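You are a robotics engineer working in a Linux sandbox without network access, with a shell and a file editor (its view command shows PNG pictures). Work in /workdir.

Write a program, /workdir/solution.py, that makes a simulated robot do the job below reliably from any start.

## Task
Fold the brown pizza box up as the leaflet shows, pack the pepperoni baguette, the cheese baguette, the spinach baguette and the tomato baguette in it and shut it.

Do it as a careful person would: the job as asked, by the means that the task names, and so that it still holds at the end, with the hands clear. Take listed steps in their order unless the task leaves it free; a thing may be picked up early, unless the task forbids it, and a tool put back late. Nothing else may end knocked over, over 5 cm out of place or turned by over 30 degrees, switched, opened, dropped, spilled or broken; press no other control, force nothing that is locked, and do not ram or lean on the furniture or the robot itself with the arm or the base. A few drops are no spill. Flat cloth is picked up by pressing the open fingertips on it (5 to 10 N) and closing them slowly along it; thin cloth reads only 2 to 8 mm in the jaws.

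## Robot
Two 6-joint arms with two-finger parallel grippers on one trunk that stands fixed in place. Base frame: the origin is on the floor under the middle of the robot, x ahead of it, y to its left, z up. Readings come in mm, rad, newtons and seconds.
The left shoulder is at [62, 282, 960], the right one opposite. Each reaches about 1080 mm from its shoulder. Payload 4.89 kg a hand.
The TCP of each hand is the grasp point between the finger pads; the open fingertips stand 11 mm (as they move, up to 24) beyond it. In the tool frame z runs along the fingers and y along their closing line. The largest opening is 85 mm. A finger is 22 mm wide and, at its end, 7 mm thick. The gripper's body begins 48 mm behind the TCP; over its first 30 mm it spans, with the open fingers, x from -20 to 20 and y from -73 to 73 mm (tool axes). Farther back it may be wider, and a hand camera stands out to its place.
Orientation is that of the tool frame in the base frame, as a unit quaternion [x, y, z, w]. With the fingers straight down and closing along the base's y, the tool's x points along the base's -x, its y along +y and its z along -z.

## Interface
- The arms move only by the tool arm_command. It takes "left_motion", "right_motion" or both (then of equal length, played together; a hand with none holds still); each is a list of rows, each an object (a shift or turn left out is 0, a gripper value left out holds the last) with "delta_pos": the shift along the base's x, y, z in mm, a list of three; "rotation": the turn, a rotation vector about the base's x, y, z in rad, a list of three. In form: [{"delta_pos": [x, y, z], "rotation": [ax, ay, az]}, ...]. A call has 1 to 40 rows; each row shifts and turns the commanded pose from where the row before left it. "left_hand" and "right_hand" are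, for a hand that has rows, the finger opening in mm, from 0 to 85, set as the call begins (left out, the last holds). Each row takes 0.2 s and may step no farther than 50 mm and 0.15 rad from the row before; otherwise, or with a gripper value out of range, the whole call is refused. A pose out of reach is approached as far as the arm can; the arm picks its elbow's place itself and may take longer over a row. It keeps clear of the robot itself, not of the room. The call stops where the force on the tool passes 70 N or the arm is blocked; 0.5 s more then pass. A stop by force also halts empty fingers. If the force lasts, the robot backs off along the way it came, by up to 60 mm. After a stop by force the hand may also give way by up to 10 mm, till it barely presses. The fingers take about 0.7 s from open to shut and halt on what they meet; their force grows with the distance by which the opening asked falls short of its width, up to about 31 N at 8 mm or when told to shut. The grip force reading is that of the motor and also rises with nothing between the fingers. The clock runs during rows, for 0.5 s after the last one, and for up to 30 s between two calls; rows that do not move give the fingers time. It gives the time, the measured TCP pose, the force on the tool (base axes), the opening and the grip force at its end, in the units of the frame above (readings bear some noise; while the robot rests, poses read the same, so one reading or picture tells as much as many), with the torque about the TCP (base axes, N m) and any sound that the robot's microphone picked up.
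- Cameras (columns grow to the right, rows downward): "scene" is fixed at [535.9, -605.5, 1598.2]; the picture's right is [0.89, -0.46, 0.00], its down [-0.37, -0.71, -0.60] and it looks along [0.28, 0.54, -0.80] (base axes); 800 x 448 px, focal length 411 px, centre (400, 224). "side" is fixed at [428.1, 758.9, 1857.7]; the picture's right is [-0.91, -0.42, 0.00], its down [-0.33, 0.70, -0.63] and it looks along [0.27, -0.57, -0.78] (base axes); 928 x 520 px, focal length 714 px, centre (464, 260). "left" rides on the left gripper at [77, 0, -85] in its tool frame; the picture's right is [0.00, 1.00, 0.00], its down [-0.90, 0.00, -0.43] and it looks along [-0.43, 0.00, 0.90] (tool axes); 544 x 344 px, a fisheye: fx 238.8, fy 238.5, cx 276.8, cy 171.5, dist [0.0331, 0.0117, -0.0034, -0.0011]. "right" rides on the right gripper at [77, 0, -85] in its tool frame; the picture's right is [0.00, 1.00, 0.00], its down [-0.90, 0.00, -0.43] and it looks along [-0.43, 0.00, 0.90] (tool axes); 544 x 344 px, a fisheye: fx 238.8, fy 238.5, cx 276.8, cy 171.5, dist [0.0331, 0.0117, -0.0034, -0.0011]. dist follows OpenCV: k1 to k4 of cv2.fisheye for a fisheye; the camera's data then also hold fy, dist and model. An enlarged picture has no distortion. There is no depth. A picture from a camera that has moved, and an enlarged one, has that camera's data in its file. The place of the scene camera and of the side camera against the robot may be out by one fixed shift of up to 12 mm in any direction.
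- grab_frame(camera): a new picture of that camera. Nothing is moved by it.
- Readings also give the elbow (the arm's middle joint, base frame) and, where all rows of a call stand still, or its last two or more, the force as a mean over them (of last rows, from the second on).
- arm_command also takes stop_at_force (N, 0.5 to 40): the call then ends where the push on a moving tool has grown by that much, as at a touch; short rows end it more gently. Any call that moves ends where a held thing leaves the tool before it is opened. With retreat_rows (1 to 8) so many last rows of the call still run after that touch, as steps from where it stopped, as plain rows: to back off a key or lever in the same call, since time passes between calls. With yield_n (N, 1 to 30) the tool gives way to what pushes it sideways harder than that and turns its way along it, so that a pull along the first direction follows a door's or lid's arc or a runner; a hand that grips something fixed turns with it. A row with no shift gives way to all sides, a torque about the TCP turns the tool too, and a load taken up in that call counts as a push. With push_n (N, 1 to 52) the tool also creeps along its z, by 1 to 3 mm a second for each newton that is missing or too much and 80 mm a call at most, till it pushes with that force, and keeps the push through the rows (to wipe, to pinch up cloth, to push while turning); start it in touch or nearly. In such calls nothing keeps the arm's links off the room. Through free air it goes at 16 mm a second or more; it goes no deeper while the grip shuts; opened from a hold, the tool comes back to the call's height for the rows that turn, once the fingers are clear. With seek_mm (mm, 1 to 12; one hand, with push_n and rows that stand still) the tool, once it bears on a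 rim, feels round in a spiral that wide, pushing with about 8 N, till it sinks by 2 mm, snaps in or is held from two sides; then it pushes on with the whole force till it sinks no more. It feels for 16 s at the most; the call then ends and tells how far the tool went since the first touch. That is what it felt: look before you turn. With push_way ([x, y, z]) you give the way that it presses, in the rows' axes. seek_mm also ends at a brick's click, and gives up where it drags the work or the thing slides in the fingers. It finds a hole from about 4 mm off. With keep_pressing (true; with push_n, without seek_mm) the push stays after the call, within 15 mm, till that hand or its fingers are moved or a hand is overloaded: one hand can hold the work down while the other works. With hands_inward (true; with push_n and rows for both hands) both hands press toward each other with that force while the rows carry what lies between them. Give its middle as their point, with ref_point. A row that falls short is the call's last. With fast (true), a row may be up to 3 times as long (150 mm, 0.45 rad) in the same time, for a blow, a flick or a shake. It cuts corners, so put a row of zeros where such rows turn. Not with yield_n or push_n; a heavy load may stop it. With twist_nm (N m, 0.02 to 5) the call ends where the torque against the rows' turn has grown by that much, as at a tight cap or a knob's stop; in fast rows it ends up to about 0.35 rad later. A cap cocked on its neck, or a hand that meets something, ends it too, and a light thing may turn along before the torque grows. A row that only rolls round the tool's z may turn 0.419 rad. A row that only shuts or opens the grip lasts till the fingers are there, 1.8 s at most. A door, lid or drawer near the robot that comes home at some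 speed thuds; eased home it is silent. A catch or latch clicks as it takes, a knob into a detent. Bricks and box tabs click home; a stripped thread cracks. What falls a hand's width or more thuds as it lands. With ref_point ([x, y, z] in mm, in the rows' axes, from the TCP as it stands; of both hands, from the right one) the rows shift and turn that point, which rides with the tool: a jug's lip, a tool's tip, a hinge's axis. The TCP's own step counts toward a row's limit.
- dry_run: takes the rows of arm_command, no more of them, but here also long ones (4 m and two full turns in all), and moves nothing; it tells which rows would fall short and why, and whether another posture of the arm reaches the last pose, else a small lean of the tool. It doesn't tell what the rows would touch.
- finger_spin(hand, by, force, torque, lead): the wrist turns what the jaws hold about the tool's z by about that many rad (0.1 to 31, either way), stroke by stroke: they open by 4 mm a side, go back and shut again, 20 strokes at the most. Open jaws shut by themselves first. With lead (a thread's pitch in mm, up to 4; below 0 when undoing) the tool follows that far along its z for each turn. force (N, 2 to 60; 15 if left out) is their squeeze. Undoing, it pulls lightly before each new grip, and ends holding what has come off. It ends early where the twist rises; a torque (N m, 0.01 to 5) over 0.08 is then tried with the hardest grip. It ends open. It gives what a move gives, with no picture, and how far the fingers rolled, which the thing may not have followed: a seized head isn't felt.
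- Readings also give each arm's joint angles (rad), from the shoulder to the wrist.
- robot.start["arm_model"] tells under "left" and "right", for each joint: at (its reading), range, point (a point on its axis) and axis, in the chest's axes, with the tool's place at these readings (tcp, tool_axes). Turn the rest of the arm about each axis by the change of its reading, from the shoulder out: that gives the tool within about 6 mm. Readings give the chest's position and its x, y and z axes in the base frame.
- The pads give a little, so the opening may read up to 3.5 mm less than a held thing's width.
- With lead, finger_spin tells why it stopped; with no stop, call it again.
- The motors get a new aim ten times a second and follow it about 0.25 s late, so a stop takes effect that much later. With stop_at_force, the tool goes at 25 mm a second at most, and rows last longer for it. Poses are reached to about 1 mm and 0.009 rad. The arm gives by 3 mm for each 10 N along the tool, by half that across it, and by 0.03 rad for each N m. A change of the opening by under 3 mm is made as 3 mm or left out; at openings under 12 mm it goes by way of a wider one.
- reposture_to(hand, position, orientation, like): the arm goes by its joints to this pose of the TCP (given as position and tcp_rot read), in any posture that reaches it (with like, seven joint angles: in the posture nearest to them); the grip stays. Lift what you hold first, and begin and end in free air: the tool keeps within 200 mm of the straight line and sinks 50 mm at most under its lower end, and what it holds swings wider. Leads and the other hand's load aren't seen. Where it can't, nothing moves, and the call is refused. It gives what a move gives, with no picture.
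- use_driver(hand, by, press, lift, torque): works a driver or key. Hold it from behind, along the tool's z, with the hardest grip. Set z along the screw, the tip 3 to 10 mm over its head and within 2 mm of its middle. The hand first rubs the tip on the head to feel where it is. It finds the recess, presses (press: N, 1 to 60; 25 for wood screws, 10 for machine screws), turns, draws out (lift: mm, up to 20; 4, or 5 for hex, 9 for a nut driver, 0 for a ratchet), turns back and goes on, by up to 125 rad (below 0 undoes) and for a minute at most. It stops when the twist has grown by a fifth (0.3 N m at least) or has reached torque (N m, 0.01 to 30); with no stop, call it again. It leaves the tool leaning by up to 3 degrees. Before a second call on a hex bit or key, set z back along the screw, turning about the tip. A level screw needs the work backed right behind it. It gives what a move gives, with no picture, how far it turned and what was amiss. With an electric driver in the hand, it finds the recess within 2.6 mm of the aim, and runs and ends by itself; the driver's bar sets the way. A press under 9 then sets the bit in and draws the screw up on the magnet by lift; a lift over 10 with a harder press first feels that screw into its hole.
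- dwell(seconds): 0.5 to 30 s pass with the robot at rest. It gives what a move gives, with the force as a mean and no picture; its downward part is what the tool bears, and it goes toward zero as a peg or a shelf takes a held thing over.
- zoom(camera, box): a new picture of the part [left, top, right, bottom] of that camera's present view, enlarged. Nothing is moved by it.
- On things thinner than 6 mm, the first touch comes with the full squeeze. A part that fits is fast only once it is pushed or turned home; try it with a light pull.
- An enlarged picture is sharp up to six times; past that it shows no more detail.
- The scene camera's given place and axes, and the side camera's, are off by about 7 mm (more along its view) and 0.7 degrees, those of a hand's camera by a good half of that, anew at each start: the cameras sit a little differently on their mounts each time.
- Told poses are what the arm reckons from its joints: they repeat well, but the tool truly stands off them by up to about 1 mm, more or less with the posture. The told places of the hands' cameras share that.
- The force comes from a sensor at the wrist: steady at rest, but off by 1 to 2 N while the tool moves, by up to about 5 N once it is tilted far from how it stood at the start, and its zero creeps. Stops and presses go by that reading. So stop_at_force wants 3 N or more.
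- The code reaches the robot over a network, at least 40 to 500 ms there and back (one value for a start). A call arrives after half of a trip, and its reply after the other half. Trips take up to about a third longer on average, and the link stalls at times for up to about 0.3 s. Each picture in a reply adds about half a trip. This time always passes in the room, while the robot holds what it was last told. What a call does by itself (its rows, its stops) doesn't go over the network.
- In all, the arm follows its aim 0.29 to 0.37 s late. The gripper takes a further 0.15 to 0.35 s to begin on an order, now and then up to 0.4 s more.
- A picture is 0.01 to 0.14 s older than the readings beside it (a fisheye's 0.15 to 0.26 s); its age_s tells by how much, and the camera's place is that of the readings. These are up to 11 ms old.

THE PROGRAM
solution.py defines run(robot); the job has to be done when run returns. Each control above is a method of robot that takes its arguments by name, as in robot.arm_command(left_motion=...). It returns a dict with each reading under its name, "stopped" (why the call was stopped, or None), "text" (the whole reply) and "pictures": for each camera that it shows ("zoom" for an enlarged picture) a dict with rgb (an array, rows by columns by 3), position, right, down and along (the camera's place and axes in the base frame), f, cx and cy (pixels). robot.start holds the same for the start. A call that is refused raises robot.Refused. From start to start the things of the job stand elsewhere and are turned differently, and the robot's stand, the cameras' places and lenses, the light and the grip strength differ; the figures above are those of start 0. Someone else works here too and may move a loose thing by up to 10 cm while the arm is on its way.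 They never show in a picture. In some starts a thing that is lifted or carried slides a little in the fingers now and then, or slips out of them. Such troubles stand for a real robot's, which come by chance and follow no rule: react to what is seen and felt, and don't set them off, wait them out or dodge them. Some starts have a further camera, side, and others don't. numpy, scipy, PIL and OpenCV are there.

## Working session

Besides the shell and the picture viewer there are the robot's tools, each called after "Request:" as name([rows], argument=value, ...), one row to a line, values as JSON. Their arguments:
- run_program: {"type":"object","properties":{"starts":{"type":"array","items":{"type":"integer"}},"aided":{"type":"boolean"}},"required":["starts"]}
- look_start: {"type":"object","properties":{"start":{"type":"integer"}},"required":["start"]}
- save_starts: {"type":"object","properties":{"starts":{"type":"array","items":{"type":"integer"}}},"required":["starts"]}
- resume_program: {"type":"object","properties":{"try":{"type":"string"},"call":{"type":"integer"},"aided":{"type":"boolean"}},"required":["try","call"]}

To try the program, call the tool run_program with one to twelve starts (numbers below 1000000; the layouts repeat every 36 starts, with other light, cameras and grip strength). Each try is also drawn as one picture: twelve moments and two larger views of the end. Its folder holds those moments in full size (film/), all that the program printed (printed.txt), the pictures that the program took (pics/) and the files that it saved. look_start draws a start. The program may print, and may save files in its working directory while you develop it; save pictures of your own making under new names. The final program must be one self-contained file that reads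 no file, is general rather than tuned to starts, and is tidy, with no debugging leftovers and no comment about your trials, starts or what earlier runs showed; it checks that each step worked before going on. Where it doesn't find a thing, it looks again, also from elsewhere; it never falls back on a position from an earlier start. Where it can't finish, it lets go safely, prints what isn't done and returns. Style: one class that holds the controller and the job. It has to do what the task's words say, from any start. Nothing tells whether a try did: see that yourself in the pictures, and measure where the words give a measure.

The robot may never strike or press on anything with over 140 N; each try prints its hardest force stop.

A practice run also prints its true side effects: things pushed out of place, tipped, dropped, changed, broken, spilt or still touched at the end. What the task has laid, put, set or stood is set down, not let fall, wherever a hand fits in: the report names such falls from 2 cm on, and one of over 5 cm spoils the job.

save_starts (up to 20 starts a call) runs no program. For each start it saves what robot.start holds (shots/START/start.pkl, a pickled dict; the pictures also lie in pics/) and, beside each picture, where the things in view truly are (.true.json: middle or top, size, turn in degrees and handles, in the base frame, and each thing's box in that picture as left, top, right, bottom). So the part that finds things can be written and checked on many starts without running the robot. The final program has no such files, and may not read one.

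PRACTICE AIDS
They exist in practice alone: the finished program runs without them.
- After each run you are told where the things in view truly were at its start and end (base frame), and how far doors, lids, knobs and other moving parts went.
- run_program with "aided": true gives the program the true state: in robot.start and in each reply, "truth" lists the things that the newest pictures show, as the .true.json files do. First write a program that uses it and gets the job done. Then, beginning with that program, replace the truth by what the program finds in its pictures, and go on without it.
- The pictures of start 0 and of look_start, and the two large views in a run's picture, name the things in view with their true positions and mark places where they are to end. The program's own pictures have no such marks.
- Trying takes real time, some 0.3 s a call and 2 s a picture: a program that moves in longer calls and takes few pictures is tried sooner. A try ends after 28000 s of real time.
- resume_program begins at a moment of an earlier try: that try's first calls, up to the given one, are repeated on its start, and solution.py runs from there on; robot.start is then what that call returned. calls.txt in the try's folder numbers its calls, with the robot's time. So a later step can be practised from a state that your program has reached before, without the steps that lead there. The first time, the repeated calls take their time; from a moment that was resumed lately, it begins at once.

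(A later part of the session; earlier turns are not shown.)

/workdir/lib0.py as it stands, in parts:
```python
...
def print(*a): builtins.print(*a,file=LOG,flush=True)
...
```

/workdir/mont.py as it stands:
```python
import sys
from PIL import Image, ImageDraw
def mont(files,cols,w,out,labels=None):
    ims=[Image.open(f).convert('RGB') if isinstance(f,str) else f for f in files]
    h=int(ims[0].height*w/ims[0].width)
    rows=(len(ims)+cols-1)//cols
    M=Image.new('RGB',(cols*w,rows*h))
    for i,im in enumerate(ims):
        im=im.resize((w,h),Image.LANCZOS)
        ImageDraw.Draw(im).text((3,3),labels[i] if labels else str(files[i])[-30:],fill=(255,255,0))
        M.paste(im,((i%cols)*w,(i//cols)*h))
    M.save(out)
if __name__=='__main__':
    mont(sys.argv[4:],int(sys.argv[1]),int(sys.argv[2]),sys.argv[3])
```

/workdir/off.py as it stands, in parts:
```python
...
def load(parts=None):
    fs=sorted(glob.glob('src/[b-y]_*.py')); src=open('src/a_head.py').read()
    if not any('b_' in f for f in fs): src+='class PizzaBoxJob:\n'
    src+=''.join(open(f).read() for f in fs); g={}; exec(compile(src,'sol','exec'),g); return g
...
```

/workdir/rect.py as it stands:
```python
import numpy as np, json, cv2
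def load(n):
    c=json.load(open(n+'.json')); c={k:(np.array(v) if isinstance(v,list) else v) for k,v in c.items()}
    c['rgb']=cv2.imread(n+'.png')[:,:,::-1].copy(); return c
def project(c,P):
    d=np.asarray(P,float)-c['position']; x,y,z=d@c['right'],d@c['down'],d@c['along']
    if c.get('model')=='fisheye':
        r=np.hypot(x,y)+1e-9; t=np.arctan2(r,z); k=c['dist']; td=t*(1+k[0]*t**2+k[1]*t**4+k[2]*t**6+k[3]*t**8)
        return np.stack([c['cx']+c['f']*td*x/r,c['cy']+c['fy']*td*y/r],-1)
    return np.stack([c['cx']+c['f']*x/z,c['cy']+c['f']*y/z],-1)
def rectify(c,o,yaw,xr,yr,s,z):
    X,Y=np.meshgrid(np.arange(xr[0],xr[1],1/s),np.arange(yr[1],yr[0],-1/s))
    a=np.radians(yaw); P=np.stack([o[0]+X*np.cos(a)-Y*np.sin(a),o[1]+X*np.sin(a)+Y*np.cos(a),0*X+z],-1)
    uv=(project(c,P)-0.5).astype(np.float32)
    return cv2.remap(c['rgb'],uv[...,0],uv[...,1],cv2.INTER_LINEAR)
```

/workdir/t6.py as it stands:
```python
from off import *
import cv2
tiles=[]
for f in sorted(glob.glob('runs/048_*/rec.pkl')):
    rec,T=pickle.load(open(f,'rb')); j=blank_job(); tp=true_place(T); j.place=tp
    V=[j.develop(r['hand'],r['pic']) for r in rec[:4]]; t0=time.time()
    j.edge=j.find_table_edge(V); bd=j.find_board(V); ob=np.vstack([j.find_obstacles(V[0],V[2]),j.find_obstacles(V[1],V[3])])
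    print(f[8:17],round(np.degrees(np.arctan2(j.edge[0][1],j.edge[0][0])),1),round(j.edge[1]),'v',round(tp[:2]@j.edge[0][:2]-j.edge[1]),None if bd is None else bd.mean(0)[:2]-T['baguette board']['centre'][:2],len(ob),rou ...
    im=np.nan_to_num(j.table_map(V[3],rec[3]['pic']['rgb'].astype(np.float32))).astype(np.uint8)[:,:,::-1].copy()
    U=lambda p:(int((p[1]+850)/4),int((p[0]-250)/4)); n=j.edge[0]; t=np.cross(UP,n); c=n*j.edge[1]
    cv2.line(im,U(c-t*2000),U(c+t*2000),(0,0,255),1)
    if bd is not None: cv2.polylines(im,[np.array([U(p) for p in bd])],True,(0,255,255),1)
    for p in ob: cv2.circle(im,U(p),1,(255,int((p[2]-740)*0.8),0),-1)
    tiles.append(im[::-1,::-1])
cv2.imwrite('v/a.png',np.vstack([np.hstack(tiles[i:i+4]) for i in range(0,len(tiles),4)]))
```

```bash
cd /workdir && cat lib0.py
```

```text
import numpy as np, json
from PIL import Image
from scipy.spatial.transform import Rotation as Rot
np.set_printoptions(precision=1,suppress=True,linewidth=200)
import builtins
LOG=open('log.txt','w')
def print(*a): builtins.print(*a,file=LOG,flush=True)
A=lambda *v: np.array(v,float)
def unit(v): v=np.asarray(v,float); return v/np.linalg.norm(v)
def frame(z,y):
    z=unit(z); y=np.asarray(y,float); y=unit(y-z*(y@z)); return np.column_stack([np.cross(y,z),y,z])
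def rx(d): return Rot.from_euler('x',d,degrees=True).as_matrix()
def ry(d): return Rot.from_euler('y',d,degrees=True).as_matrix()
def rz(d): return Rot.from_euler('z',d,degrees=True).as_matrix()
DOWN=frame([0,0,-1],[0,1,0])
class Dev:
    strict=True
    def __init__(s,robot):
        s.r=robot; s.last=robot.start; s.cmd={}; s.n=0
        for h in ('left','right'): s.sync(h)
        s.truth={}
        s.note(robot.start)
    def note(s,r):
        for t in r.get('truth') or []:
            if isinstance(t,dict): s.truth[t['name'].replace('brown pizza box ','')]=t
    def sync(s,h): s.cmd[h]=s.meas(h)
    def meas(s,h): return np.array(s.last[h+'_position'],float), Rot.from_quat(s.last[h+'_tcp_rot']).as_matrix()
    def rows(s,h,way,step=40,turn=0.13):
        p,R=s.cmd[h]; out=[]
        for q,Q in way:
            q=p if q is None else np.asarray(q,float); Q=R if Q is None else Q
            rv=Rot.from_matrix(Q@R.T).as_rotvec(); d=q-p
            n=max(1,int(np.ceil(max(np.linalg.norm(d)/step,np.linalg.norm(rv)/turn))))
            out+=[{'delta_pos':(d/n).tolist(),'rotation':(rv/n).tolist()}]*n
            p,R=q,Q
        return out,(p,R)
    def go(s,left=None,right=None,step=40,turn=0.13,lh=None,rh=None,tag='',**kw):
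        rows={}
        for h,w in (('left',left),('right',right)):
            if w is not None: rows[h],s.cmd[h]=s.rows(h,w,step,turn)
        n=max(len(v) for v in rows.values())
        for h in rows: rows[h]=rows[h]+[{'delta_pos':[0,0,0]}]*(n-len(rows[h]))
        for i in range(0,n,40):
            a={h+'_motion':v[i:i+40] for h,v in rows.items()}
            if lh is not None: a['left_hand']=lh
            if rh is not None: a['right_hand']=rh
            r=s.r.arm_command(**a,**kw); s.last=r; s.note(r); s.n+=1
            if r['stopped']:
                break
        msg=f"[{s.n}] {tag} t={r['t']}"
        for h in rows:
            p,R=s.meas(h)
            msg+=f" {h[0]} tip={s.at(h) if hasattr(s,'B') else p} e={p-s.cmd[h][0]} F={np.array(r[h+'_force'])} o={r[h+'_opening']}"
            if np.linalg.norm(p-s.cmd[h][0])>12 and not r['stopped'] and 'push_n' not in kw: 
                print(msg,'SHORT',r[h+'_joint angles']); q=s.cmd[h]; s.sync(h); print(s.r.dry_run(**{h+'_motion':s.rows(h,[q],400,1)[0]})['text'][:600])
                if s.strict: raise SystemExit
            if r['stopped'] or 'push_n' in kw or 'yield_n' in kw: s.sync(h)
        print(msg, (r['stopped'] or '')[:60])
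        return r
    def pic(s,cam,name=None,box=None):
        r=s.r.zoom(camera=cam,box=[int(b) for b in box]) if box is not None else s.r.grab_frame(camera=cam)
        s.note(r); s.n+=1
        p=r['pictures']['zoom' if box is not None else cam]
        if name:
            Image.fromarray(p['rgb']).save(name+'.png')
            json.dump({k:(v.tolist() if hasattr(v,'tolist') else v) for k,v in p.items() if k!='rgb'},open(name+'.json','w'))
        return p
    def zoomat(s,cam,P,half,name):
        c=s.cams[cam]; d=np.asarray(P,float)-c['position']; z=d@c['along']
        u=c['cx']+c['f']*(d@c['right'])/z; v=c['cy']+c['f']*(d@c['down'])/z; w=half*c['f']/z
        H,W=c['rgb'].shape[:2]
        return s.pic(cam,name,[max(0,u-w*1.3),max(0,v-w),min(W,u+w*1.3),min(H,v+w)])
    def ang(s):
        print('   ang',' '.join(f"{''.join(w[0] for w in k.split())}={t['now']:.0f}" for k,t in s.truth.items() if 'now' in t and abs(t['now'])>0.4), [int(v) for v in s.truth['brown pizza box']['centre']+[s.truth['brown pizza box']['yaw']]] if 'brown pizza box' in s.truth else '')
    def boxframe(s):
        T=s.truth; b=T['brown pizza box']
        s.o=A(b['centre'][0],b['centre'][1],740); s.B=rz(b['yaw']+180)
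    def W(s,p,R,off=(0,0,24.5)):
        """tool pose that puts tool point off at box point p"""
        Q=s.B@R
        return (s.o+s.B@np.asarray(p,float)-Q@np.asarray(off,float),Q)
    def at(s,h,off=(0,0,24.5)):
        p,R=s.meas(h); return s.B.T@(p+R@np.asarray(off,float)-s.o)
def camR(along,right):
    a=unit(along); r=np.asarray(right,float); r=unit(r-a*(r@a)); dn=np.cross(a,r)
    C=np.column_stack([[0,1,0],[-0.902,0,-0.4318],[-0.4318,0,0.902]])
    return Rot.from_matrix(np.column_stack([r,dn,a])@C.T).as_matrix()
UP=A(0,0,1)
def reach_tip(o): return np.interp(o,[0,20,48,70,85],[24.5,24,21,16,11])
class Exp(Dev):
    def setup(s):
        s.cams={k:v for k,v in s.r.start.get('pictures',{}).items()}
        s.look()
    def look(s,cam='scene',name=None):
        p=s.pic(cam,name); s.cams[cam]=p; s.boxframe(); s.refine(); s.ang()
    def refine(s):
        T=s.truth; L={'right side':(-119,0),'left side':(119,0),'back wall':(0,-86.5),'front wall':(0,86.5)}
        P=[];Q=[]
        for k,v in L.items():
            if k in T: P.append(v); Q.append(T[k]['pivot'][:2])
        if 'lid' in T and 'back wall' in T and abs(T['back wall']['now'])<2: P.append((0,-139.7)); Q.append(T['lid']['pivot'][:2])
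        P.append((0,0)); Q.append(T['brown pizza box']['centre'][:2])
        if len(P)<3: return
        P=np.array(P,float);Q=np.array(Q,float); p=P-P.mean(0); q=Q-Q.mean(0)
        a=np.arctan2((p[:,0]*q[:,1]-p[:,1]*q[:,0]).sum(),(p*q).sum()); s.B=rz(np.degrees(a)); s.o=A(*(Q.mean(0)-s.B[:2,:2]@P.mean(0)),740)
    def mv(s,h,way,opening=None,**kw):
        if opening is not None: kw[h[0]+'h']=opening
        r=s.go(**{h:way},**kw)
        if r['stopped'] and 'held thing' in r['stopped'] and 'stop_at_force' not in kw:
            real=[w for w in way if w[0] is not None]
            if real:
                p,R=s.cmd[h]; k=int(np.argmin([np.linalg.norm(w[0]-p)+(100*np.linalg.norm(Rot.from_matrix(w[1]@R.T).as_rotvec()) if w[1] is not None else 0) for w in real]))
                r=s.go(**{h:real[k:]+[(None,None)]*2},**kw)
        return r
    def F(s,h): return s.B.T@np.array(s.last[h+'_force'])
    def hold(s,h,xy,R,force=40,opening=50):
        F=(0,0,reach_tip(opening)); W=s.W
        s.mv(h,s.glide(h,W((*xy,110),R,F))+[W((*xy,20),R,F)],opening)
        s.mv(h,[W((*xy,-3),R,F)],stop_at_force=4,step=5)
        s.mv(h,[(None,None)]*5,push_n=force,push_way=[0,0,-1],keep_pressing=True,tag='hold')
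    def rise(s,h,z=130):
        s.sync(h); p,R=s.cmd[h]; r=s.mv(h,[(A(p[0],p[1],740+z),None)])
        if r['stopped']: s.mv(h,[(A(p[0],p[1],740+z),None)])
    def lift(s,h,H,u,L,camside,over,name,push=14,first=30,lap=12,opening=85,upto=90,a2=10):
        H=A(*H,1.5); u=A(*u,0); W=s.W
        z=unit(-UP-5/opening*u); y=np.cross(z,A(*camside,0)); R=frame(z,y); F=(0,opening/2*np.sign(y@u),reach_tip(opening))
        E=H+u*(L+6)
        s.mv(h,s.glide(h,W(E+UP*110,R,F))+[W(E+UP*6,R,F)],opening)
        s.mv(h,[W(E-UP*5,R,F)],stop_at_force=3,step=2)
        E[2]=s.at(h,F)[2]; E-=u*9
        for k in range(4):
            s.mv(h,[W(E,R,F)]+[(None,None)]*2,step=3); f=s.F(h)@u; msg=f'{k} {f:.1f}'
            if f>push*0.85: break
            E-=u*min(3,(push-f)/2.2)
        c=s.at(h,F); pre=(c-E)@u; H0=E+u*pre-u*L; print('edge',c,round(pre,1),msg)
        def P(a,pre=0,lap=0):
            t=np.radians(a)
            if a<=90: return W(H0+u*(L-pre)*np.cos(t)+UP*max(0,(L-0.3*pre)*np.sin(t)-lap),R,F)
            return W(H0+(L-lap)*(u*np.cos(t)+UP*np.sin(t)),R,F)
        s.mv(h,[P(a,pre) for a in np.linspace(0,first,10)[1:]]+[(None,None)]*2,tag='stroke1'); s.ang()
        s.mv(h,[P(first,-3),P(0,-4)]); s.ang()
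        s.mv(h,[P(a,np.interp(a,[10,20,50],[0,pre,1]),min(lap,a*0.013*L)) for a in np.linspace(a2,upto,17)]+[(None,None)]*2,tag='stroke2'); s.ang()
        if over>90:
            s.mv(h,[P(a,0,lap) for a in np.linspace(95,over,10)]+[(None,None)]*2,tag='over'); s.note(s.r.dwell(seconds=8)); s.ang()
            s.mv(h,[P(a,0,lap) for a in np.linspace(over,91,5)]+[P(70,0,lap),P(60,-8,lap)])
            s.rise(h); s.ang()
        return R,F
    def ear(s,h,sx,sy,side,over,R):
        W=s.W; t=np.radians(side); zt=13; zc=22
        xh=sx*(119+zc/np.tan(t))
        def P(a,r=46,rho=12.5):
            a=np.radians(a); e=A(-sx*np.sin(a),sy*np.cos(a),0); n=A(sx*np.cos(a),sy*np.sin(a),0)
            return W(A(xh,sy*83.2,zt)+r*e+n*(rho+1.5),R)
        p0=P(-35)
        s.mv(h,s.glide(h,(p0[0]+UP*90,p0[1]))+[p0],0)
        s.mv(h,[P(a) for a in np.linspace(-25,25,7)]+[(None,None)]*2,tag='ear0'); s.ang(); s.mv(h,[P(a) for a in np.linspace(35,over,13)]+[(None,None)]*2,tag='ear'); s.note(s.r.dwell(seconds=6)); s.ang()
        s.mv(h,[P(a) for a in np.arange(over,49,-15)]); s.rise(h); s.ang()
def arm_axes(h,p,z):
    b=A(60,420 if h=='left' else -420,960); d=-134 if h=='left' else 134
    w=p-242*z; q=w-b; rho=np.hypot(q[0],q[1]); a=np.arctan2(q[1],q[0])-np.arcsin(d/rho)
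    er=A(np.cos(a),np.sin(a),0); et=A(-er[1],er[0],0); a5=unit(np.cross(z,et)); v=w-100*a5
    return a5, 817-np.hypot((v-b)@er,v[2]-b[2])
def roll_of(h,p,R):
    a5,_=arm_axes(h,p,R[:,2]); return np.arctan2(np.cross(-a5,R[:,0])@R[:,2],-a5@R[:,0])
def from_roll(h,p,z,phi):
    a5,_=arm_axes(h,p,z); x=-a5*np.cos(phi)+np.cross(z,-a5)*np.sin(phi); return np.column_stack([x,np.cross(z,x),z])
def glide(s,h,pose):
    p0,R0=s.cmd[h]; p1,R1=pose; f0,f1=roll_of(h,p0,R0),roll_of(h,p1,R1); out=[]
    n=int(max(np.linalg.norm(p1-p0)/45,(abs(f1-f0)+np.arccos(np.clip(R0[:,2]@R1[:,2],-1,1)))/0.12))+1
    for t in np.linspace(0,1,n+1)[1:]:
        p=p0+t*(p1-p0); out.append((p,from_roll(h,p,unit(R0[:,2]*(1-t)+R1[:,2]*t),f0+t*(f1-f0))))
    return out
Dev.glide=glide
def seat(s,h,H,u,L,camside,push=14,opening=85):
    H=A(*H,1.5); u=A(*u,0); W=s.W
    z=unit(-UP-5/opening*u); y=np.cross(z,A(*camside,0)); R=frame(z,y); F=(0,opening/2*np.sign(y@u),reach_tip(opening))
    E=H+u*(L+6)
    s.mv(h,s.glide(h,W(E+UP*110,R,F))+[W(E+UP*6,R,F)],opening)
    s.mv(h,[W(E-UP*5,R,F)],stop_at_force=3,step=2)
    E[2]=s.at(h,F)[2]; E-=u*9
    for k in range(4):
        s.mv(h,[W(E,R,F)]+[(None,None)]*2,step=3); f=s.F(h)@u; msg=f'{k} {f:.1f}'
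        if f>push*0.85: break
        E-=u*min(3,(push-f)/2.2)
    c=s.at(h,F); pre=(c-E)@u; H0=E+u*pre-u*L; print('edge',c,round(pre,1),msg)
    return R,F,H0,pre
Exp.seat=seat
ST=[(None,None)]*2
def fw(s,h,F,tag=''):
    T=s.truth; an=[T[k]['now'] for k in ('front wall','wall top','inner wall')]; al=np.radians(np.cumsum(an)); L=A(53,6.7,50.3)
    print(tag,'pad',s.at(h,F),'edge',A(86.5+L@np.cos(al),1.5+L@np.sin(al)),'F',s.F(h),an,'ears',[T[k]['now'] for k in ('left front ear','right front ear','left side','right side') if k in T],T['front wall']['pivot'])
Exp.fw=fw
def E2(a): a=np.radians(a); return A(0,-np.cos(a),np.sin(a))
def lidpt(a,b,s,off=0,x=0): return A(x,-86.5,1.5)+53.2*E2(a)+s*E2(a+b)+off*E2(a+b+90)
def lid(s,h,tag='',F=(0,0,24.5)):
    T=s.truth; live={t['name'].replace('brown pizza box ','') for t in s.last.get('truth') or [] if isinstance(t,dict)}
    g=lambda *ks:' '.join((f"{T[k]['now']:.1f}"+('' if k in live else '?')) if k in T else '-' for k in ks)
    print(tag,'tip',s.at(h,F),'F',s.F(h),'bw,lid,flap',g('back wall','lid','lid flap'),'wings',g('right lid wing','left lid wing'),'ears',g('right back ear','left back ear'),s.B.T@(np.array(T['brown pizza box']['centre'])-s.o),[l[:60] for l in s.last['text'].split('\n') if 'heard' in l] or '')
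Exp.lid=lid
EX=A(1,0,0)
def fr(z,x): z=unit(z); x=unit(x-z*(x@z)); return np.column_stack([x,np.cross(z,x),z])
def LF(a,b): return lidpt(a,b,0),E2(a+b),E2(a+b+90)
def lean(dirxy,deg,R=None):
    v=unit(A(*dirxy,0)); t=np.radians(deg); z=-UP*np.cos(t)-v*np.sin(t); return fr(z,v)
def wing(d,sx,p0=0):
        W=d.W; robot=d.r
        def K(a,b,phi,s=120,dd=33):
            o,es,en=LF(a,b); t=np.radians(phi); ed=sx*EX*np.cos(t)+en*np.sin(t)
            return W(o+sx*114.6*EX+s*es+dd*ed,fr(-es,-sx*ed))
        d.mv('right',d.glide('right',K(38,11,p0,230))+[K(38,11,p0)],60); d.pic('right'); d.lid('right','over')
        d.mv('right',[K(a,12,p0) for a in (45,50)]+ST*2,0); d.lid('right','fork')
        d.mv('right',[K(50,12,p) for p in np.linspace(p0+8,115,16)]+ST); d.lid('right','rolled')
        d.note(robot.dwell(seconds=3))
        d.mv('right',[K(50,12,p) for p in np.linspace(108,64,6)]+[K(42,12,64)]); d.mv('right',ST,30); d.mv('right',[K(42,12,64,230)]); d.pic('side'); d.lid('right','free')
        g=np.radians(35); eo=sx*EX
        def S(a,b,x,s,w,psi,up=0):
            o,es,en=LF(a,b); z=-(es*np.cos(g)+eo*np.sin(g)); e2=eo*np.cos(g)-es*np.sin(g); p=np.radians(psi)
            u=e2*np.cos(p)+en*np.sin(p); v=-e2*np.sin(p)+en*np.cos(p)
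            return W(o+eo*(114.6+x)+s*es-1.5*en-10*v+w/2*u-up*z,fr(z,sx*v),(0,0,reach_tip(w)))
        d.mv('right',d.glide('right',S(26,11,-15,140,64,30,100))+[S(26,11,-15,140,64,30)],64); d.pic('right'); d.lid('right','beside')
        d.mv('right',[S(a,11,-15,140,64,30) for a in (36,46,58)]+ST); d.lid('right','behind')
        d.mv('right',[S(58,11,-13,138,54,35),S(58,11,-12,136,44,40)]+ST,44)
        d.mv('right',[S(58,11,x,135,44,p) for x,p in zip(np.linspace(-15,-30,4),np.linspace(43,52,4))]+ST); d.lid('right','sweep')
        d.mv('right',[S(58,11,x,s,33,p) for x,s,p in zip(np.linspace(-30,-50,7),np.linspace(134,128,7),np.linspace(58,90,7))]+ST,33); d.lid('right','under')
        d.mv('right',[S(58,11,-50,128,23,90)]+ST*2,23)
        d.note(robot.dwell(seconds=7)); d.lid('right','held')
        d.mv('right',[S(58,11,-50,128,64,90)]+ST,64); d.mv('right',[S(48,11,-40,128,64,90),S(38,11,-30,128,64,90),S(38,11,-30,128,64,90,110)]); d.pic('side'); d.lid('right','free')

def guard(f):
    def run(robot):
        try: f(robot)
        except SystemExit: print('ABORT')
    return run
def turn(d,h,deg,shift=(0,0)):
    W=d.W; R=fr(-UP,-EX)
    d.mv(h,d.glide(h,W((0,83,120),R))+[W((0,83,22),R)],40); d.mv(h,ST*2,0)
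    B0=d.B; o0=d.o; way=[]
    for t in np.linspace(0,1,12)[1:]:
        d.B=B0@rz(deg*t); d.o=o0+t*A(*shift,0); way.append(W((0,83,22+1*np.sin(t*np.pi)),R))
    d.mv(h,way+ST,tag='turn'); d.mv(h,ST,40); d.rise(h,120); d.pic('scene'); d.pic('side'); d.lid(h,'turned'); print(d.truth['brown pizza box']['yaw']-180,np.degrees(np.arctan2(d.B[1,0],d.B[0,0])))
```

```bash
cd /workdir && for f in e6.py e7.py e8.py; do echo "#### $f"; cat $f; done; for r in 025 027; do echo "#### $r"; sed -n '/^def run/,$p' runs/${r}_start14/solution.py | tail -n 70; done
```

```text
#### e6.py
def run(robot):
    d=Exp(robot); d.setup(); W=d.W
    RL=rx(-35)@rz(90)@DOWN
    d.hold('left',(0,50),RL)
    d.pic('left')
    d.lift('right',(-119,-20),(-1,0),53,(0,-1),152,'right side')
    d.lift('right',(119,-20),(1,0),53,(0,-1),152,'left side')
    d.look('scene')
    R=rz(90)@DOWN
    d.ear('right',-1,-1,85,140,R)
    d.ear('right',1,-1,85,140,R)
    d.rise('left',200); d.rise('right',200)
    d.mv('left',d.glide('left',W((0,200,200),rz(-90)@DOWN)))
    d.look('scene')
    RR=rx(35)@rz(-90)@DOWN
    d.hold('right',(0,-55),RR)
    d.pic('right')
    R=rx(-10)@rz(-90)@DOWN
    d.ear('left',-1,1,85,140,R)
    d.ear('left',1,1,85,140,ry(-12)@R)
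    d.look('side'); d.pic('left')
    R,F,H0,pre=d.seat('left',(0,86.5),(0,1),110,(-1,0),opening=50)
    def P(a,r,dz=0):
        t=np.radians(a); return W(H0+A(0,r*np.cos(t),max(0,r*np.sin(t)-dz)),R,F)
    r1=lambda a: np.interp(a,[0,22,45],[110-pre,108-pre,97])
    d.mv('left',[P(a,r1(a)) for a in np.linspace(0,29,12)[1:]]+ST*6); d.fw('left',F,'s1')
    d.mv('left',[P(27,108),P(15,113),P(0,115)]+ST); d.fw('left',F,'back')
    r2=lambda a: np.interp(a,[0,22,45,70,85,100],[110-pre,108-pre,101,99,88,85])
    a0=0
    for a1 in (0,35,70,85,100,110):
        d.mv('left',[P(a,r2(a)) for a in np.linspace(a0,a1,8)[1:]]+ST); a0=a1; d.fw('left',F,a1)
    d.note(robot.dwell(seconds=5)); d.fw('left',F,'dwell')
    d.mv('left',[P(a,90) for a in np.linspace(100,70,4)[1:]]+[W((0,150,130),R,F)]+ST,tag='out'); d.fw('left',F,'out')
#### e7.py
def run(robot):
    d=Exp(robot); d.setup(); W=d.W
    d.pic('left')
    R=rz(90)@DOWN
    d.ear('right',-1,-1,88,135,R)
    d.ear('right',1,-1,88,135,R)
    d.rise('left',200); d.rise('right',200)
    d.mv('left',d.glide('left',W((0,200,200),rz(-90)@DOWN)))
    d.look('scene')
    RR=rx(35)@rz(-90)@DOWN
    d.hold('right',(0,-55),RR)
    d.pic('right')
    R=rx(-10)@rz(-90)@DOWN
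    d.ear('left',-1,1,88,135,R)
    d.ear('left',1,1,88,135,ry(-12)@R)
    d.look('side'); d.pic('left')
    R,F,H0,pre=d.seat('left',(0,86.5),(0,1),110,(-1,0),opening=50)
    def P(a,r,dz=0):
        t=np.radians(a); return W(H0+A(0,r*np.cos(t),max(0,r*np.sin(t)-dz)),R,F)
    r1=lambda a: np.interp(a,[0,22,45],[110-pre,108-pre,97])
    d.mv('left',[P(a,r1(a)) for a in np.linspace(0,29,12)[1:]]+ST*6); d.fw('left',F,'s1')
    d.mv('left',[P(27,108),P(15,113),P(0,115)]+ST); d.fw('left',F,'back')
    r2=lambda a: np.interp(a,[0,22,45,70,85,100],[110-pre,108-pre,101,99,88,85])
    a0=0
    for a1 in (0,35,70,85,100,110):
        d.mv('left',[P(a,r2(a)) for a in np.linspace(a0,a1,8)[1:]]+ST); a0=a1; d.fw('left',F,a1)
    d.note(robot.dwell(seconds=5)); d.fw('left',F,'dwell')
    d.mv('left',[P(a,90) for a in np.linspace(100,70,4)[1:]]+[W((0,150,130),R,F)]+ST,tag='out'); d.fw('left',F,'out')
#### e8.py
def run(robot):
    d=Exp(robot); d.setup(); W=d.W; d.look('side'); d.pic('left')
    R,F,H0,pre=d.seat('left',(0,86.5),(0,1),110,(-1,0),opening=50)
    def P(a,r,dz=0):
        t=np.radians(a); return W(H0+A(0,r*np.cos(t),max(0,r*np.sin(t)-dz)),R,F)
    r1=lambda a: np.interp(a,[0,22,45],[110-pre,108-pre,97])
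    d.mv('left',[P(a,r1(a)) for a in np.linspace(0,30,12)[1:]]+ST*8); d.fw('left',F,'s1')
    d.mv('left',[P(27,108),P(15,113),P(0,115)]+ST); d.fw('left',F,'back')
    r2=lambda a: np.interp(a,[0,22,45,70,90,110,122],[110-pre,108-pre,97,89,83,78,74])
    a0=0
    for a1 in (0,45,90,110,122):
        d.mv('left',[P(a,r2(a)) for a in np.linspace(a0,a1,9)[1:]]+ST); a0=a1; d.fw('left',F,a1)
    d.note(robot.dwell(seconds=5)); d.fw('left',F,'dwell')
    d.mv('left',[P(110,82),P(95,90),P(80,110),W((0,150,130),R,F)]+ST,tag='out'); d.fw('left',F,'out')
    R0=frame([0,0,-1],np.cross([0,0,-1],[-1,0,0])); sg=np.sign(R0[1,1])
    def U(y,z,lam,w): return W((0,y,z),rx(-lam)@R0,(0,-sg*w/2,reach_tip(w)))
    def show(w,tag): d.fw('left',(0,-sg*w/2,reach_tip(w)),tag); r=d.last; print('     ',r['left_opening'],r['left_finger_force'],[l[:80] for l in r['text'].split('\n') if 'sound' in l or 'click' in l])
    d.mv('left',[U(150,120,30,46),U(140,85,30,46)],46)
    for y,z,lam,w in ((100,86,30,46),(75,81,30,46),(58,70,25,46),(50,57,20,46),(50,48,15,44),(54,40,10,38),(59,33,6,32),(65,27,3,26),(72,22,0,19),(78,18,0,12),(83,18,0,0)):
        d.mv('left',[U(y,z,lam,w)]+ST,w,step=6); show(w,(y,z))
        if (y,z)==(54,40): d.zoomat('side',d.o+d.B@A(0,70,40),140,'fa')
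    d.mv('left',ST*2); show(w,'end')
    d.zoomat('side',d.o+d.B@A(0,70,40),140,'fb')
    d.mv('left',ST*2,30); show(30,'open')
    d.rise('left',150); show(30,'up')
    d.zoomat('side',d.o+d.B@A(0,70,40),140,'fc')
#### 025
def run(robot):
    d=Exp(robot); d.setup(); W=d.W; d.look('side'); d.pic('left')
    R0=frame([0,0,-1],np.cross([0,0,-1],[-1,0,0])); sg=np.sign(R0[1,1])
    def U(y,z,lam,w): return W((0,y,z),rx(-lam)@R0,(0,-sg*w/2,reach_tip(w)))
    def show(w,tag): d.fw('left',(0,-sg*w/2,reach_tip(w)),tag); r=d.last; print('     ',r['left_opening'],r['left_finger_force'],[l[:80] for l in r['text'].split('\n') if 'sound' in l or 'click' in l])
    d.mv('left',[U(150,120,30,58),U(140,88,30,58)],58)
    for y,z,lam,w in ((95,90,30,58),(68,86,30,58),(49,74,25,58),(39,57,20,58),(41,40,14,53),(48,27,8,45),(58,17,3,34),(68,13,0,23),(76,11,0,12),(83,11,0,0)):
        d.mv('left',[U(y,z,lam,w)]+ST,w,step=6); show(w,(y,z))
    d.mv('left',ST*2); show(w,'end')
    d.zoomat('side',d.o+d.B@A(0,70,40),140,'fb')
    d.mv('left',ST*2,30); show(30,'open')
    d.rise('left',150); show(30,'up')
    d.zoomat('side',d.o+d.B@A(0,70,40),140,'fc')
#### 027
def run(robot):
    d=Exp(robot); d.setup(); W=d.W; d.look('side'); d.pic('left')
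    R0=frame([0,0,-1],np.cross([0,0,-1],[-1,0,0])); sg=np.sign(R0[1,1])
    def U(y,z,lam,w): return W((0,y,z),rx(-lam)@R0,(0,-sg*w/2,reach_tip(w)))
    def show(w,tag): d.fw('left',(0,-sg*w/2,reach_tip(w)),tag); r=d.last; print('     ',r['left_opening'],r['left_finger_force'],[l[:80] for l in r['text'].split('\n') if 'sound' in l or 'click' in l or 'hear' in l])
    def Q(lam,dz=0,dy=0):
        p,R=p0,Rq; c=p+R@A(0,0,14); Rn=d.B@rx(-lam)@d.B.T@R
        return (c-Rn@A(0,0,14)+d.B@A(0,dy,dz),Rn)
    d.mv('left',ST,0); show(18,'start'); d.sync('left'); p0,Rq=d.cmd['left']
    for k in range(2):
        d.last=robot.dwell(seconds=5); d.note(d.last); show(18,'dwell')
    for lam in (6,12,0,-6,0,8,0,8,0):
        d.mv('left',[Q(lam,2,-3)]+ST); show(14,f'lam{lam}')
    d.mv('left',ST*2,30); show(30,'open')
    d.rise('left',150); show(30,'up')
```

```bash
cd /workdir && for f in e13.py e15.py e17.py e18.py s1.py sh.sh; do echo "#### $f"; cat $f; done; ls runs | tail -20
```

```text
#### e13.py
def run(robot):
    d=Exp(robot); d.setup(); W=d.W; d.look('side')
    d.rise('right',220); d.mv('right',d.glide('right',W((-60,-400,220),rz(90)@DOWN)))
    RL=rx(-35)@rz(90)@DOWN
    d.mv('left',d.glide('left',W((0,0,200),RL)))
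    d.hold('left',(0,10),RL); d.look('scene'); d.pic('right')
    R,F,H0,pre=d.seat('right',(0,-86.5),(0,-1),259.1,(-1,0),push=9); dH=H0-A(0,-86.5,1.5)
    d.mv('right',[W(lidpt(0.55*b,b,205.9-pre)+dH,R,F) for b in np.linspace(0,11,8)]+ST); d.pic('right'); d.lid('right','s1a',F)
    d.mv('right',[W(lidpt(0.55*b,b,205.9-pre)+dH,R,F) for b in np.linspace(12,21,6)]+ST*4); d.lid('right','s1b',F)
    d.mv('right',[W((0,-365,120),R,F)]+ST); d.lid('right','rest',F)
    R0=fr(-UP,-EX); o=60; F=(0,-o/2*np.sign(R0[1,1]),reach_tip(o)); R=rx(35)@R0
    d.mv('right',[W((0,-352,60),R,F),W((0,-352,6),R,F),W((0,-333,6),R,F)]+ST,o); d.lid('right','seat',F)
    def Q(a,b,l): Rr=rx(l)@R0; return W(lidpt(a,b,205.9)+24*Rr[:,2],Rr,F)
    d.mv('right',[Q(0.5*b,b,35+b*0.8) for b in np.linspace(6,18,6)]+ST); d.lid('right','ramp',F)
    def G(a,b,c=0,lap=26): t=a+b; return W(lidpt(a,b,163.3)+(42.6-lap)*E2(t+c),fr(-E2(t+c),-EX))
    d.mv('right',[G(13,22,3)]+ST*3,0); d.lid('right','pinch')
    for a0,a1 in ((16,40),(40,65),(65,91)):
        d.mv('right',[G(a,22) for a in np.linspace(a0,a1,7)]+ST); d.lid('right',a1)
    d.note(robot.dwell(seconds=6)); d.zoomat('side',d.o+d.B@A(0,-60,100),220,'f0')
    d.mv('right',[G(a,b) for a,b in zip(np.linspace(88,55,7),np.linspace(22,12,7))]+ST); d.lid('right','back')
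    d.mv('right',ST*2,70); d.mv('right',[G(55,12,0,-30)]+ST); d.lid('right','free')
#### e15.py
@guard
def run(robot):
    d=Exp(robot); d.setup(); W=d.W; d.look('side'); d.lid('right','start')
    d.mv('right',d.glide('right',W((-150,-330,300),rz(90)@DOWN))); d.rise('left',130)
    turn(d,'left',-55)
    d.hold('left',(0,-5),lean((-0.7,0.7),35))
    def G(a,b,c=0,lap=26): t=a+b; return W(lidpt(a,b,163.3)+(42.6-lap)*E2(t+c),fr(-E2(t+c),-EX))
    wing(d,1,0)
    d.mv('right',d.glide('right',G(40,11,0,-40))+[G(40,11)],60); d.mv('right',ST*2,0); d.pic('right'); d.lid('right','flap')
    d.mv('right',[G(40,11,c) for c in np.linspace(8,96,13)]+ST); d.note(robot.dwell(seconds=5)); d.lid('right','rolled')
    d.mv('right',[G(40,11,c) for c in np.linspace(90,55,6)]+ST); d.mv('right',ST,40); d.mv('right',[G(40,11,55,-40)]); d.pic('side'); d.lid('right','free')
    d.rise('right',330); d.rise('left',130)
    turn(d,'left',55)
    d.zoomat('side',d.o+d.B@A(0,-60,100),260,'f1')
#### e17.py
@guard
def run(robot):
    d=Exp(robot); d.setup(); W=d.W; d.look('side')
    d.mv('right',d.glide('right',W((-150,-330,300),rz(90)@DOWN)))
    h='left'
    def show(tag):
        d.pic('scene'); d.pic('side')
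        print(tag,[(k[:3],(d.B.T@(np.array(t['centre'])-d.o)).round(1).tolist(),round((t['yaw']-np.degrees(np.arctan2(d.B[1,0],d.B[0,0])))%180,1),t['tilt']) for k,t in d.truth.items() if k.endswith('baguette')])
    for k,op,x0,x1 in (('pepperoni',0,-55,-83),('cheese',43,55,83),('spinach',40,-8,-35),('tomato',43,25,None)):
        t=d.truth[k+' baguette']; c=np.array(t['centre']); a=np.radians(t['yaw']); u=A(np.cos(a),np.sin(a),0)
        if u@d.B[:,1]<0: u=-u
        R=fr(-UP,u); tip=lambda z:(A(c[0],c[1],748+z+21),R)
        d.mv(h,d.glide(h,tip(90))+ST,62); d.pic('left','b_'+k)
        d.mv(h,[tip(5)]+ST); d.mv(h,ST*2,op); print(k,d.last['left_opening'],d.last['left_finger_force'])
        d.mv(h,[tip(100)]+ST*3); print('load',d.last['left_force'],d.last['left_opening'],d.last['left_finger_force']); d.pic('left','h_'+k)
        Rb=fr(-UP,A(0,1,0)); F=(0,0,21)
        d.mv(h,d.glide(h,W((x0,-4,105),Rb,F))+[W((x0,-4,9),Rb,F)]+ST,step=25); print('down',d.F(h)); show('held')
        d.mv(h,ST*2,51); d.mv(h,[W((x0,-4,80),Rb,F)],step=20); show('put')
        if x1 is not None:
            sg=np.sign(x1); xs=x0-sg*(23+18); xe=x1-sg*(23+8)
            d.mv(h,[W((xs,-4,80),Rb)]+ST,0); d.mv(h,[W((xs,-4,7),Rb)],step=25); d.mv(h,[W((xe,-4,7),Rb)]+ST,step=5); print('push',d.F(h))
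            d.mv(h,[W((xe-sg*6,-4,7),Rb),W((xe-sg*6,-4,100),Rb)]); show('pushed')
    d.rise(h,250)
    d.zoomat('side',d.o+d.B@A(0,-20,50),200,'f1')
#### e18.py
@guard
def run(robot):
    d=Exp(robot); d.setup(); W=d.W; d.look('side')
    EY=A(0,1,0)
    def Lp(y,z,lam):
        R=fr(A(0,-np.sin(np.radians(lam)),-np.cos(np.radians(lam))),EY); return W((0,y,z),R,(-9,0,23.5))
    d.mv('left',d.glide('left',Lp(130,120,45))+[Lp(100,42,45),Lp(90,42,45)],0)
    w=76
    def Rp(a,b,s,lam,off=2):
        l=np.radians(lam); R=fr(A(0,np.sin(l),-np.cos(l)),-EX); return W(lidpt(a,b,s,-off),R,(0,w/2*np.sign(R[1,1]),reach_tip(w)))
    def log(t): d.pic('side'); d.lid('right',t); print('     FL',d.F('left'),d.at('left',(-9,0,23.5)))
    d.mv('right',d.glide('right',Rp(39,10,260,55,40))+[Rp(39,10,150,55,25)],w); log('behind')
    d.mv('right',[Rp(a,b,150,55) for a,b in zip(np.linspace(39,72,9),np.linspace(10,18,9))]+ST); log('s1')
    d.mv('right',[Rp(78,18,110,55),Rp(84,19,80,55),Rp(90,20,70,55)]+ST,step=15); log('s2')
    def St(e,zT=45,off=0.5):
        T=A(-88.2,zT); H=A(-86.5,54.7); t=np.radians(e); u=A(np.cos(t),np.sin(t)); n=A(-u[1],u[0]); q=H+off*n-T
        s=-q@u+np.sqrt((q@u)**2-q@q+w*w); L=H+off*n+s*u; lam=np.degrees(np.arctan2(*(L-T)[::-1]))
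        return Rp(90,90-e,s,min(lam,55),off)
    for e0,e1 in ((65,50),(47,36),(33,21)):
        d.mv('right',[St(e) for e in np.linspace(e0,e1,6)]+ST); log(e1)
    def Fp(e,c,r=32,lam=28,off=1.7):
        p=lidpt(90,90-e,163.3)+r*E2(180-e+c)-off*E2(270-e+c); return Lp(p[1]+2,p[2],lam)
    d.mv('left',[Lp(135,60,45),Lp(135,135,35),Fp(22,54,off=14)]+ST); log('left up')
    d.mv('left',[Fp(22,c) for c in np.linspace(54,112,9)]+ST); log('tuck'); d.pic('left','g0')
    es=np.linspace(21,11,7)
    d.go(left=[Lp(72,z,28) for z in np.linspace(82,66,7)]+ST,right=[St(e-3) for e in es]+ST); log('in'); d.pic('left','g1')
    d.mv('left',[Lp(100,80,28),Lp(100,120,20),Lp(55,120,10)]+ST); log('clear')
    d.go(left=[Lp(55,z,10) for z in np.linspace(85,58,7)]+ST,right=[St(e) for e in np.linspace(8,1,7)]+ST); log('down')
    d.mv('left',[Lp(55,53,10)]+ST*3,step=2); log('press'); d.zoomat('side',d.o+d.B@A(0,0,60),200,'f1')
    d.mv('right',[Rp(90,90,55,10,30),Rp(90,90,-60,20,200)]); log('right off')
    d.mv('left',[Lp(55,200,10)]); log('left off'); d.note(robot.dwell(seconds=5)); log('end'); d.zoomat('side',d.o+d.B@A(0,0,60),200,'f2')
#### s1.py
import pickle
@guard
def run(robot):
    d=Exp(robot); rec=[]
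    def shot(h,tag):
        r=robot.grab_frame(camera=h); d.note(r); rec.append(dict(tag=tag,hand=h,pic=r['pictures'][h],truth=r.get('truth'),pose=d.meas(h),other=d.meas('left' if h=='right' else 'right')))
    R=ry(-10)@DOWN
    for k,(x,y,z) in enumerate(((520,280,1120),(600,200,1100))):
        d.go(left=[(A(x,y,z),R)]+ST,right=[(A(x,-y,z),R)]+ST); shot('left',f's{k}'); shot('right',f's{k}')
    d.boxframe(); d.refine()
    park={'left':(A(450,420,1100),DOWN),'right':(A(450,-520,1100),DOWN)}
    for h,o in (('left','right'),('right','left')):
        d.mv(o,d.glide(o,park[o]))
        sg=1 if h=='left' else -1
        for k,(yaw,X,Y,z) in enumerate(((-80,-50,40,270),(0,-30,20,200),(80,-50,20,270))):
            d.mv(h,d.glide(h,d.W((X,Y if sg>0 else -Y-100,z),rz(yaw)@DOWN))+ST*2); shot(h,f'c{k}')
    pickle.dump((rec,d.truth),open('rec.pkl','wb'))
#### sh.sh
R=$(ls -d runs/* | tail -1); echo $R; sed 's/e=\[[^]]*\]//; s/ o=[0-9.]*//; s/stopped in row/STOP/; s/(.* hand): the force on the tool.*//; s/  */ /g' $R/log.txt | cut -c1-${W:-120} | grep -v '^\[[0-9]*\] t=[^S]*$'
036_start14
037_start14
038_start14
039_start14
040_start14
041_start14
042_start14
043_start14
044_start14
045_start14
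046_start14
047_start14
048_start12
048_start16
048_start18
048_start2
048_start22
048_start27
048_start34
048_start7
```

```bash
cd /workdir && sed -i "s/None if bd is None else bd.mean(0)\[:2\]-T\['baguette board'\]\['centre'\]\[:2\]/None if bd is None or 'baguette board' not in T else bd.mean(0)[:2]-T['baguette board']['centre'][:2]/" t6.py && python t6.py; cat maps.py | head -50; ls shots/0 shots/0/pics; python - <<'E'
import json
t=json.load(open('/workdir/shots/2/pics/000_scene.true.json'))
print(json.dumps(t)[:3500])
E
```

```text
_start12/ 0.0 532 v 238 [ -1.22 -11.5 ] 26 0.9
_start16/ 45.0 226 v 194 [-4.8  -5.22] 33 0.8
_start18/ -0.5 532 v 194 [-4.33 -8.21] 25 1.0
_start2/r 45.5 176 v 168 [-9.24  2.49] 21 1.1
_start22/ -0.5 534 v 202 None 41 0.8
_start27/ 45.0 235 v 178 [-3. -6.] 13 1.0
_start34/ 0.0 582 v 224 None 47 0.9
_start7/r 43.5 200 v 216 [-6. -3.] 5 1.0
from rect import *
import glob,sys
tiles=[]
for s in map(int,sys.argv[1:]):
    acc=None
    for cam in ['side','scene']:
        c=load(f'shots/{s}/pics/000_{cam}'); im=rectify(c,(0,0),-90,(-650,750),(300,1300),0.27,740)
        if acc is None: acc=im
        else:
            m=im.sum(2)>0; acc[m]=im[m]
    acc=np.ascontiguousarray(acc[:,:,::-1])
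    U=lambda x,y:(int((-y+650)*.27),int((1300-x)*.27))
    for by in (420,-420): cv2.circle(acc,U(60,by),int(926*.27),(0,255,0),1)
    for x in range(400,1300,100): cv2.circle(acc,U(x,0),1,(0,0,255),2)
    cv2.putText(acc,str(s),(3,15),0,0.5,(0,255,255),2)
    tiles.append(acc)
cv2.imwrite('v/a.png',np.vstack([np.hstack(tiles[i:i+4]) for i in range(0,len(tiles),4)]))
shots/0:
pics
start.pkl

shots/0/pics:
000_left.json
000_left.png
000_left.true.json
000_right.json
000_right.png
000_right.true.json
000_scene.json
000_scene.png
000_scene.true.json
000_side.json
000_side.png
000_side.true.json
{"time_s": 0.0, "things": [{"name": "brown pizza box", "centre": [769.0, -273.0, 741.0], "size": [238.0, 173.0, 3.0], "yaw": -144.0, "tilt": 0, "foot_top_z": [740.0, 743.0], "box": [310, 220, 416, 308]}, {"name": "pepperoni baguette", "centre": [850.0, 180.0, 757.0], "size": [130.0, 46.0, 19.0], "yaw": 118.0, "tilt": 0, "foot_top_z": [748.0, 767.0], "box": [407, 124, 430, 156]}, {"name": "brown pizza box inside", "top": [770.0, -275.0, 743.0], "size": [211.0, 136.0], "yaw": -144.0}, {"name": "cheese baguette", "centre": [779.0, 145.0, 757.0], "size": [130.0, 46.0, 19.0], "yaw": 113.0, "tilt": 0, "foot_top_z": [748.0, 767.0], "box": [385, 128, 405, 162]}, {"name": "spinach baguette", "centre": [707.0, 109.0, 757.0], "size": [130.0, 46.0, 19.0], "yaw": 117.0, "tilt": 0, "foot_top_z": [748.0, 767.0], "box": [360, 133, 381, 167]}, {"name": "tomato baguette", "centre": [635.0, 74.0, 757.0], "size": [130.0, 46.0, 19.0], "yaw": 115.0, "tilt": 0, "foot_top_z": [748.0, 767.0], "box": [337, 138, 356, 172]}, {"name": "brown pizza box right side", "centre": [652.0, -359.0, 741.0], "moves": "turns", "axis": [-0.59, 0.81, 0.0], "pivot": [673.0, -344.0, 741.0], "now": 0.0, "shut_open": [90.0, 0.0],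 "box": [292, 254, 332, 316]}, {"name": "brown pizza box right front ear", "centre": [585.0, -268.0, 741.0], "handles": [[575.0, -248.0, 741.0]], "moves": "turns", "axis": [0.81, 0.59, 0.0], "pivot": [602.0, -292.0, 741.0], "now": -0.0, "shut_open": [90.0, 0.0], "box": [288, 237, 309, 261]}, {"name": "brown pizza box right back ear", "centre": [718.0, -450.0, 741.0], "handles": [[735.0, -466.0, 741.0]], "moves": "turns", "axis": [-0.81, -0.59, 0.0], "pivot": [700.0, -427.0, 741.0], "now": 0.0, "shut_open": [90.0, 0.0], "box": [313, 307, 339, 335]}, {"name": "brown pizza box front wall", "centre": [702.0, -182.0, 741.0], "moves": "turns", "axis": [0.81, 0.59, 0.0], "pivot": [718.0, -203.0, 741.0], "now": -0.0, "shut_open": [90.0, 0.0], "box": [303, 206, 389, 252]}, {"name": "brown pizza box wall top", "centre": [684.0, -158.0, 741.0], "moves": "turns", "axis": [0.81, 0.59, 0.0], "pivot": [687.0, -161.0, 741.0], "now": -0.0, "shut_open": [90.0, 0.0], "box": [304, 205, 380, 236]}, {"name": "brown pizza box inner wall", "centre": [667.0, -134.0, 741.0], "handles": [[656.0, -119.0, 741.0]], "moves": "turns", "axis": [0.81, 0.59, 0.0], "pivot": [683.0, -155.0, 741.0], "now": -0.0, "shut_open": [90.0, 0.0], "box": [299, 193, 379, 235]}, {"name": "brown pizza box back wall", "centre": [836.0, -365.0, 741.0], "moves": "turns", "axis": [-0.81, -0.59, 0.0], "pivot": [820.0, -343.0, 741.0], "now": -0.0, "shut_open": [90.0, 0.0], "box": [333, 270, 426, 327]}, {"name": "brown pizza box right lid wing", "centre": [793.0, -534.0, 741.0], "handles": [[787.0, -554.0, 741.0]], "moves": "turns", "axis": [-0.59, 0.81, 0.0], "pivot": [807.0, -519.0, 741.0], "now": 0.0, "shut_open": [90.0, 0.0], "box": [332, 328, 366, 390]}, {"name": "baguette board", "centre": [743.0, 127.0, 744.0], "size": [170.0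, 320.0, 8.0], "yaw": 116.0, "tilt": 0, "foot_top_z": [740.0, 748.0], "box": [330, 122, 438, 181]}, {"name": "brown pizza box lid", "centre": [900.0, -452.0, 741.0], "moves": "turns", "axis": [-0.81, -0.59, 0.0], "pivot": [852.0, -386.0, 741.0], "now": 0.0, "shut_open": [90.0, 0.0], "box": [341, 288, 456, 391]}]}
```

View /workdir/v/a.png

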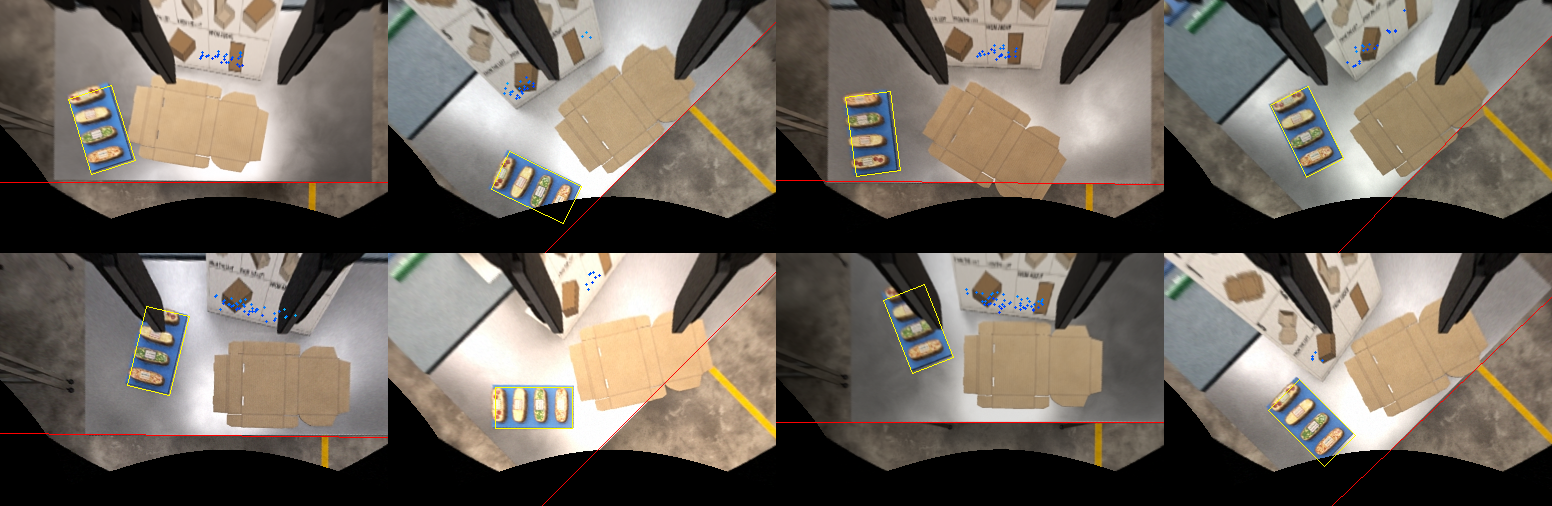

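```bash
cd /workdir && python mont.py 3 520 v/a.png shots/2/pics/000_scene.png shots/7/pics/000_scene.png shots/9/pics/000_scene.png shots/16/pics/000_scene.png shots/27/pics/000_scene.png shots/34/pics/000_scene.png shots/20/pics/000_scene.png shots/18/pics/000_scene.png shots/12/pics/000_scene.png; python - <<'E'
import json,glob,collections,pickle
c=collections.Counter()
for f in glob.glob('/workdir/shots/*/pics/*.true.json'):
    for t in json.load(open(f))['things']: c[t['name']]+=1
print(c)
s=pickle.load(open('/workdir/shots/2/start.pkl','rb')); print(s['arm_model']['left']); print(s['left_joint angles'],s['left_elbow'],s['left_position'])
E
```

```text
Counter({'brown pizza box': 144, 'pepperoni baguette': 144, 'brown pizza box inside': 144, 'cheese baguette': 144, 'spinach baguette': 144, 'tomato baguette': 144, 'brown pizza box right back ear': 144, 'brown pizza box right side': 144, 'brown pizza box back wall': 140, 'brown pizza box right lid wing': 140, 'brown pizza box front wall': 128, 'brown pizza box right front ear': 120, 'baguette board': 116, 'brown pizza box wall top': 116, 'brown pizza box lid': 112, 'brown pizza box inner wall': 92, 'brown pizza box lid flap': 44, 'brown pizza box left side': 40, 'brown pizza box left back ear': 32, 'brown pizza box left lid wing': 24, 'brown pizza box left front ear': 16})
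{'at': [0.20385, 0.05376, 0.0, 1.7277, 1.78146, 1.5701, 0.2042], 'range': [[-2.96706, 2.96706], [-1.65806, 1.95477], [0.0, 0.0], [0.03491, 2.86234], [-1.15192, 4.76475], [-2.96706, 2.96706], [-3.05433, 3.05433]], 'point': [[60.0, 420.0, 0.0], [32.1, 284.9, 0.0], [32.1, 284.9, 0.0], [81.0, 408.5, 424.4], [456.4, 330.9, 342.4], [430.7, 206.6, 342.4], [528.6, 186.3, 242.3]], 'axis': [[0.0, 0.0, -1.0], [0.2024, 0.9793, 0.0], [0.0, 0.0, 0.0], [0.2024, 0.9793, 0.0], [-0.2024, -0.9793, 0.0], [0.9793, -0.2024, -0.0001], [0.0002, 0.0007, 1.0]], 'slides': [False, False, False, False, False, False, False], 'tcp': [528.6, 186.2, 100.3], 'tool_axes': [[-1.0, -0.0003, 0.0002], [-0.0004, 1.0, -0.0007], [-0.0002, -0.0007, -1.0]]}
[0.204, 0.054, 0.0, 1.728, 1.782, 1.571, 0.204] [80.9, 408.7, 1384.3] [528.5, 186.4, 1060.3]
```

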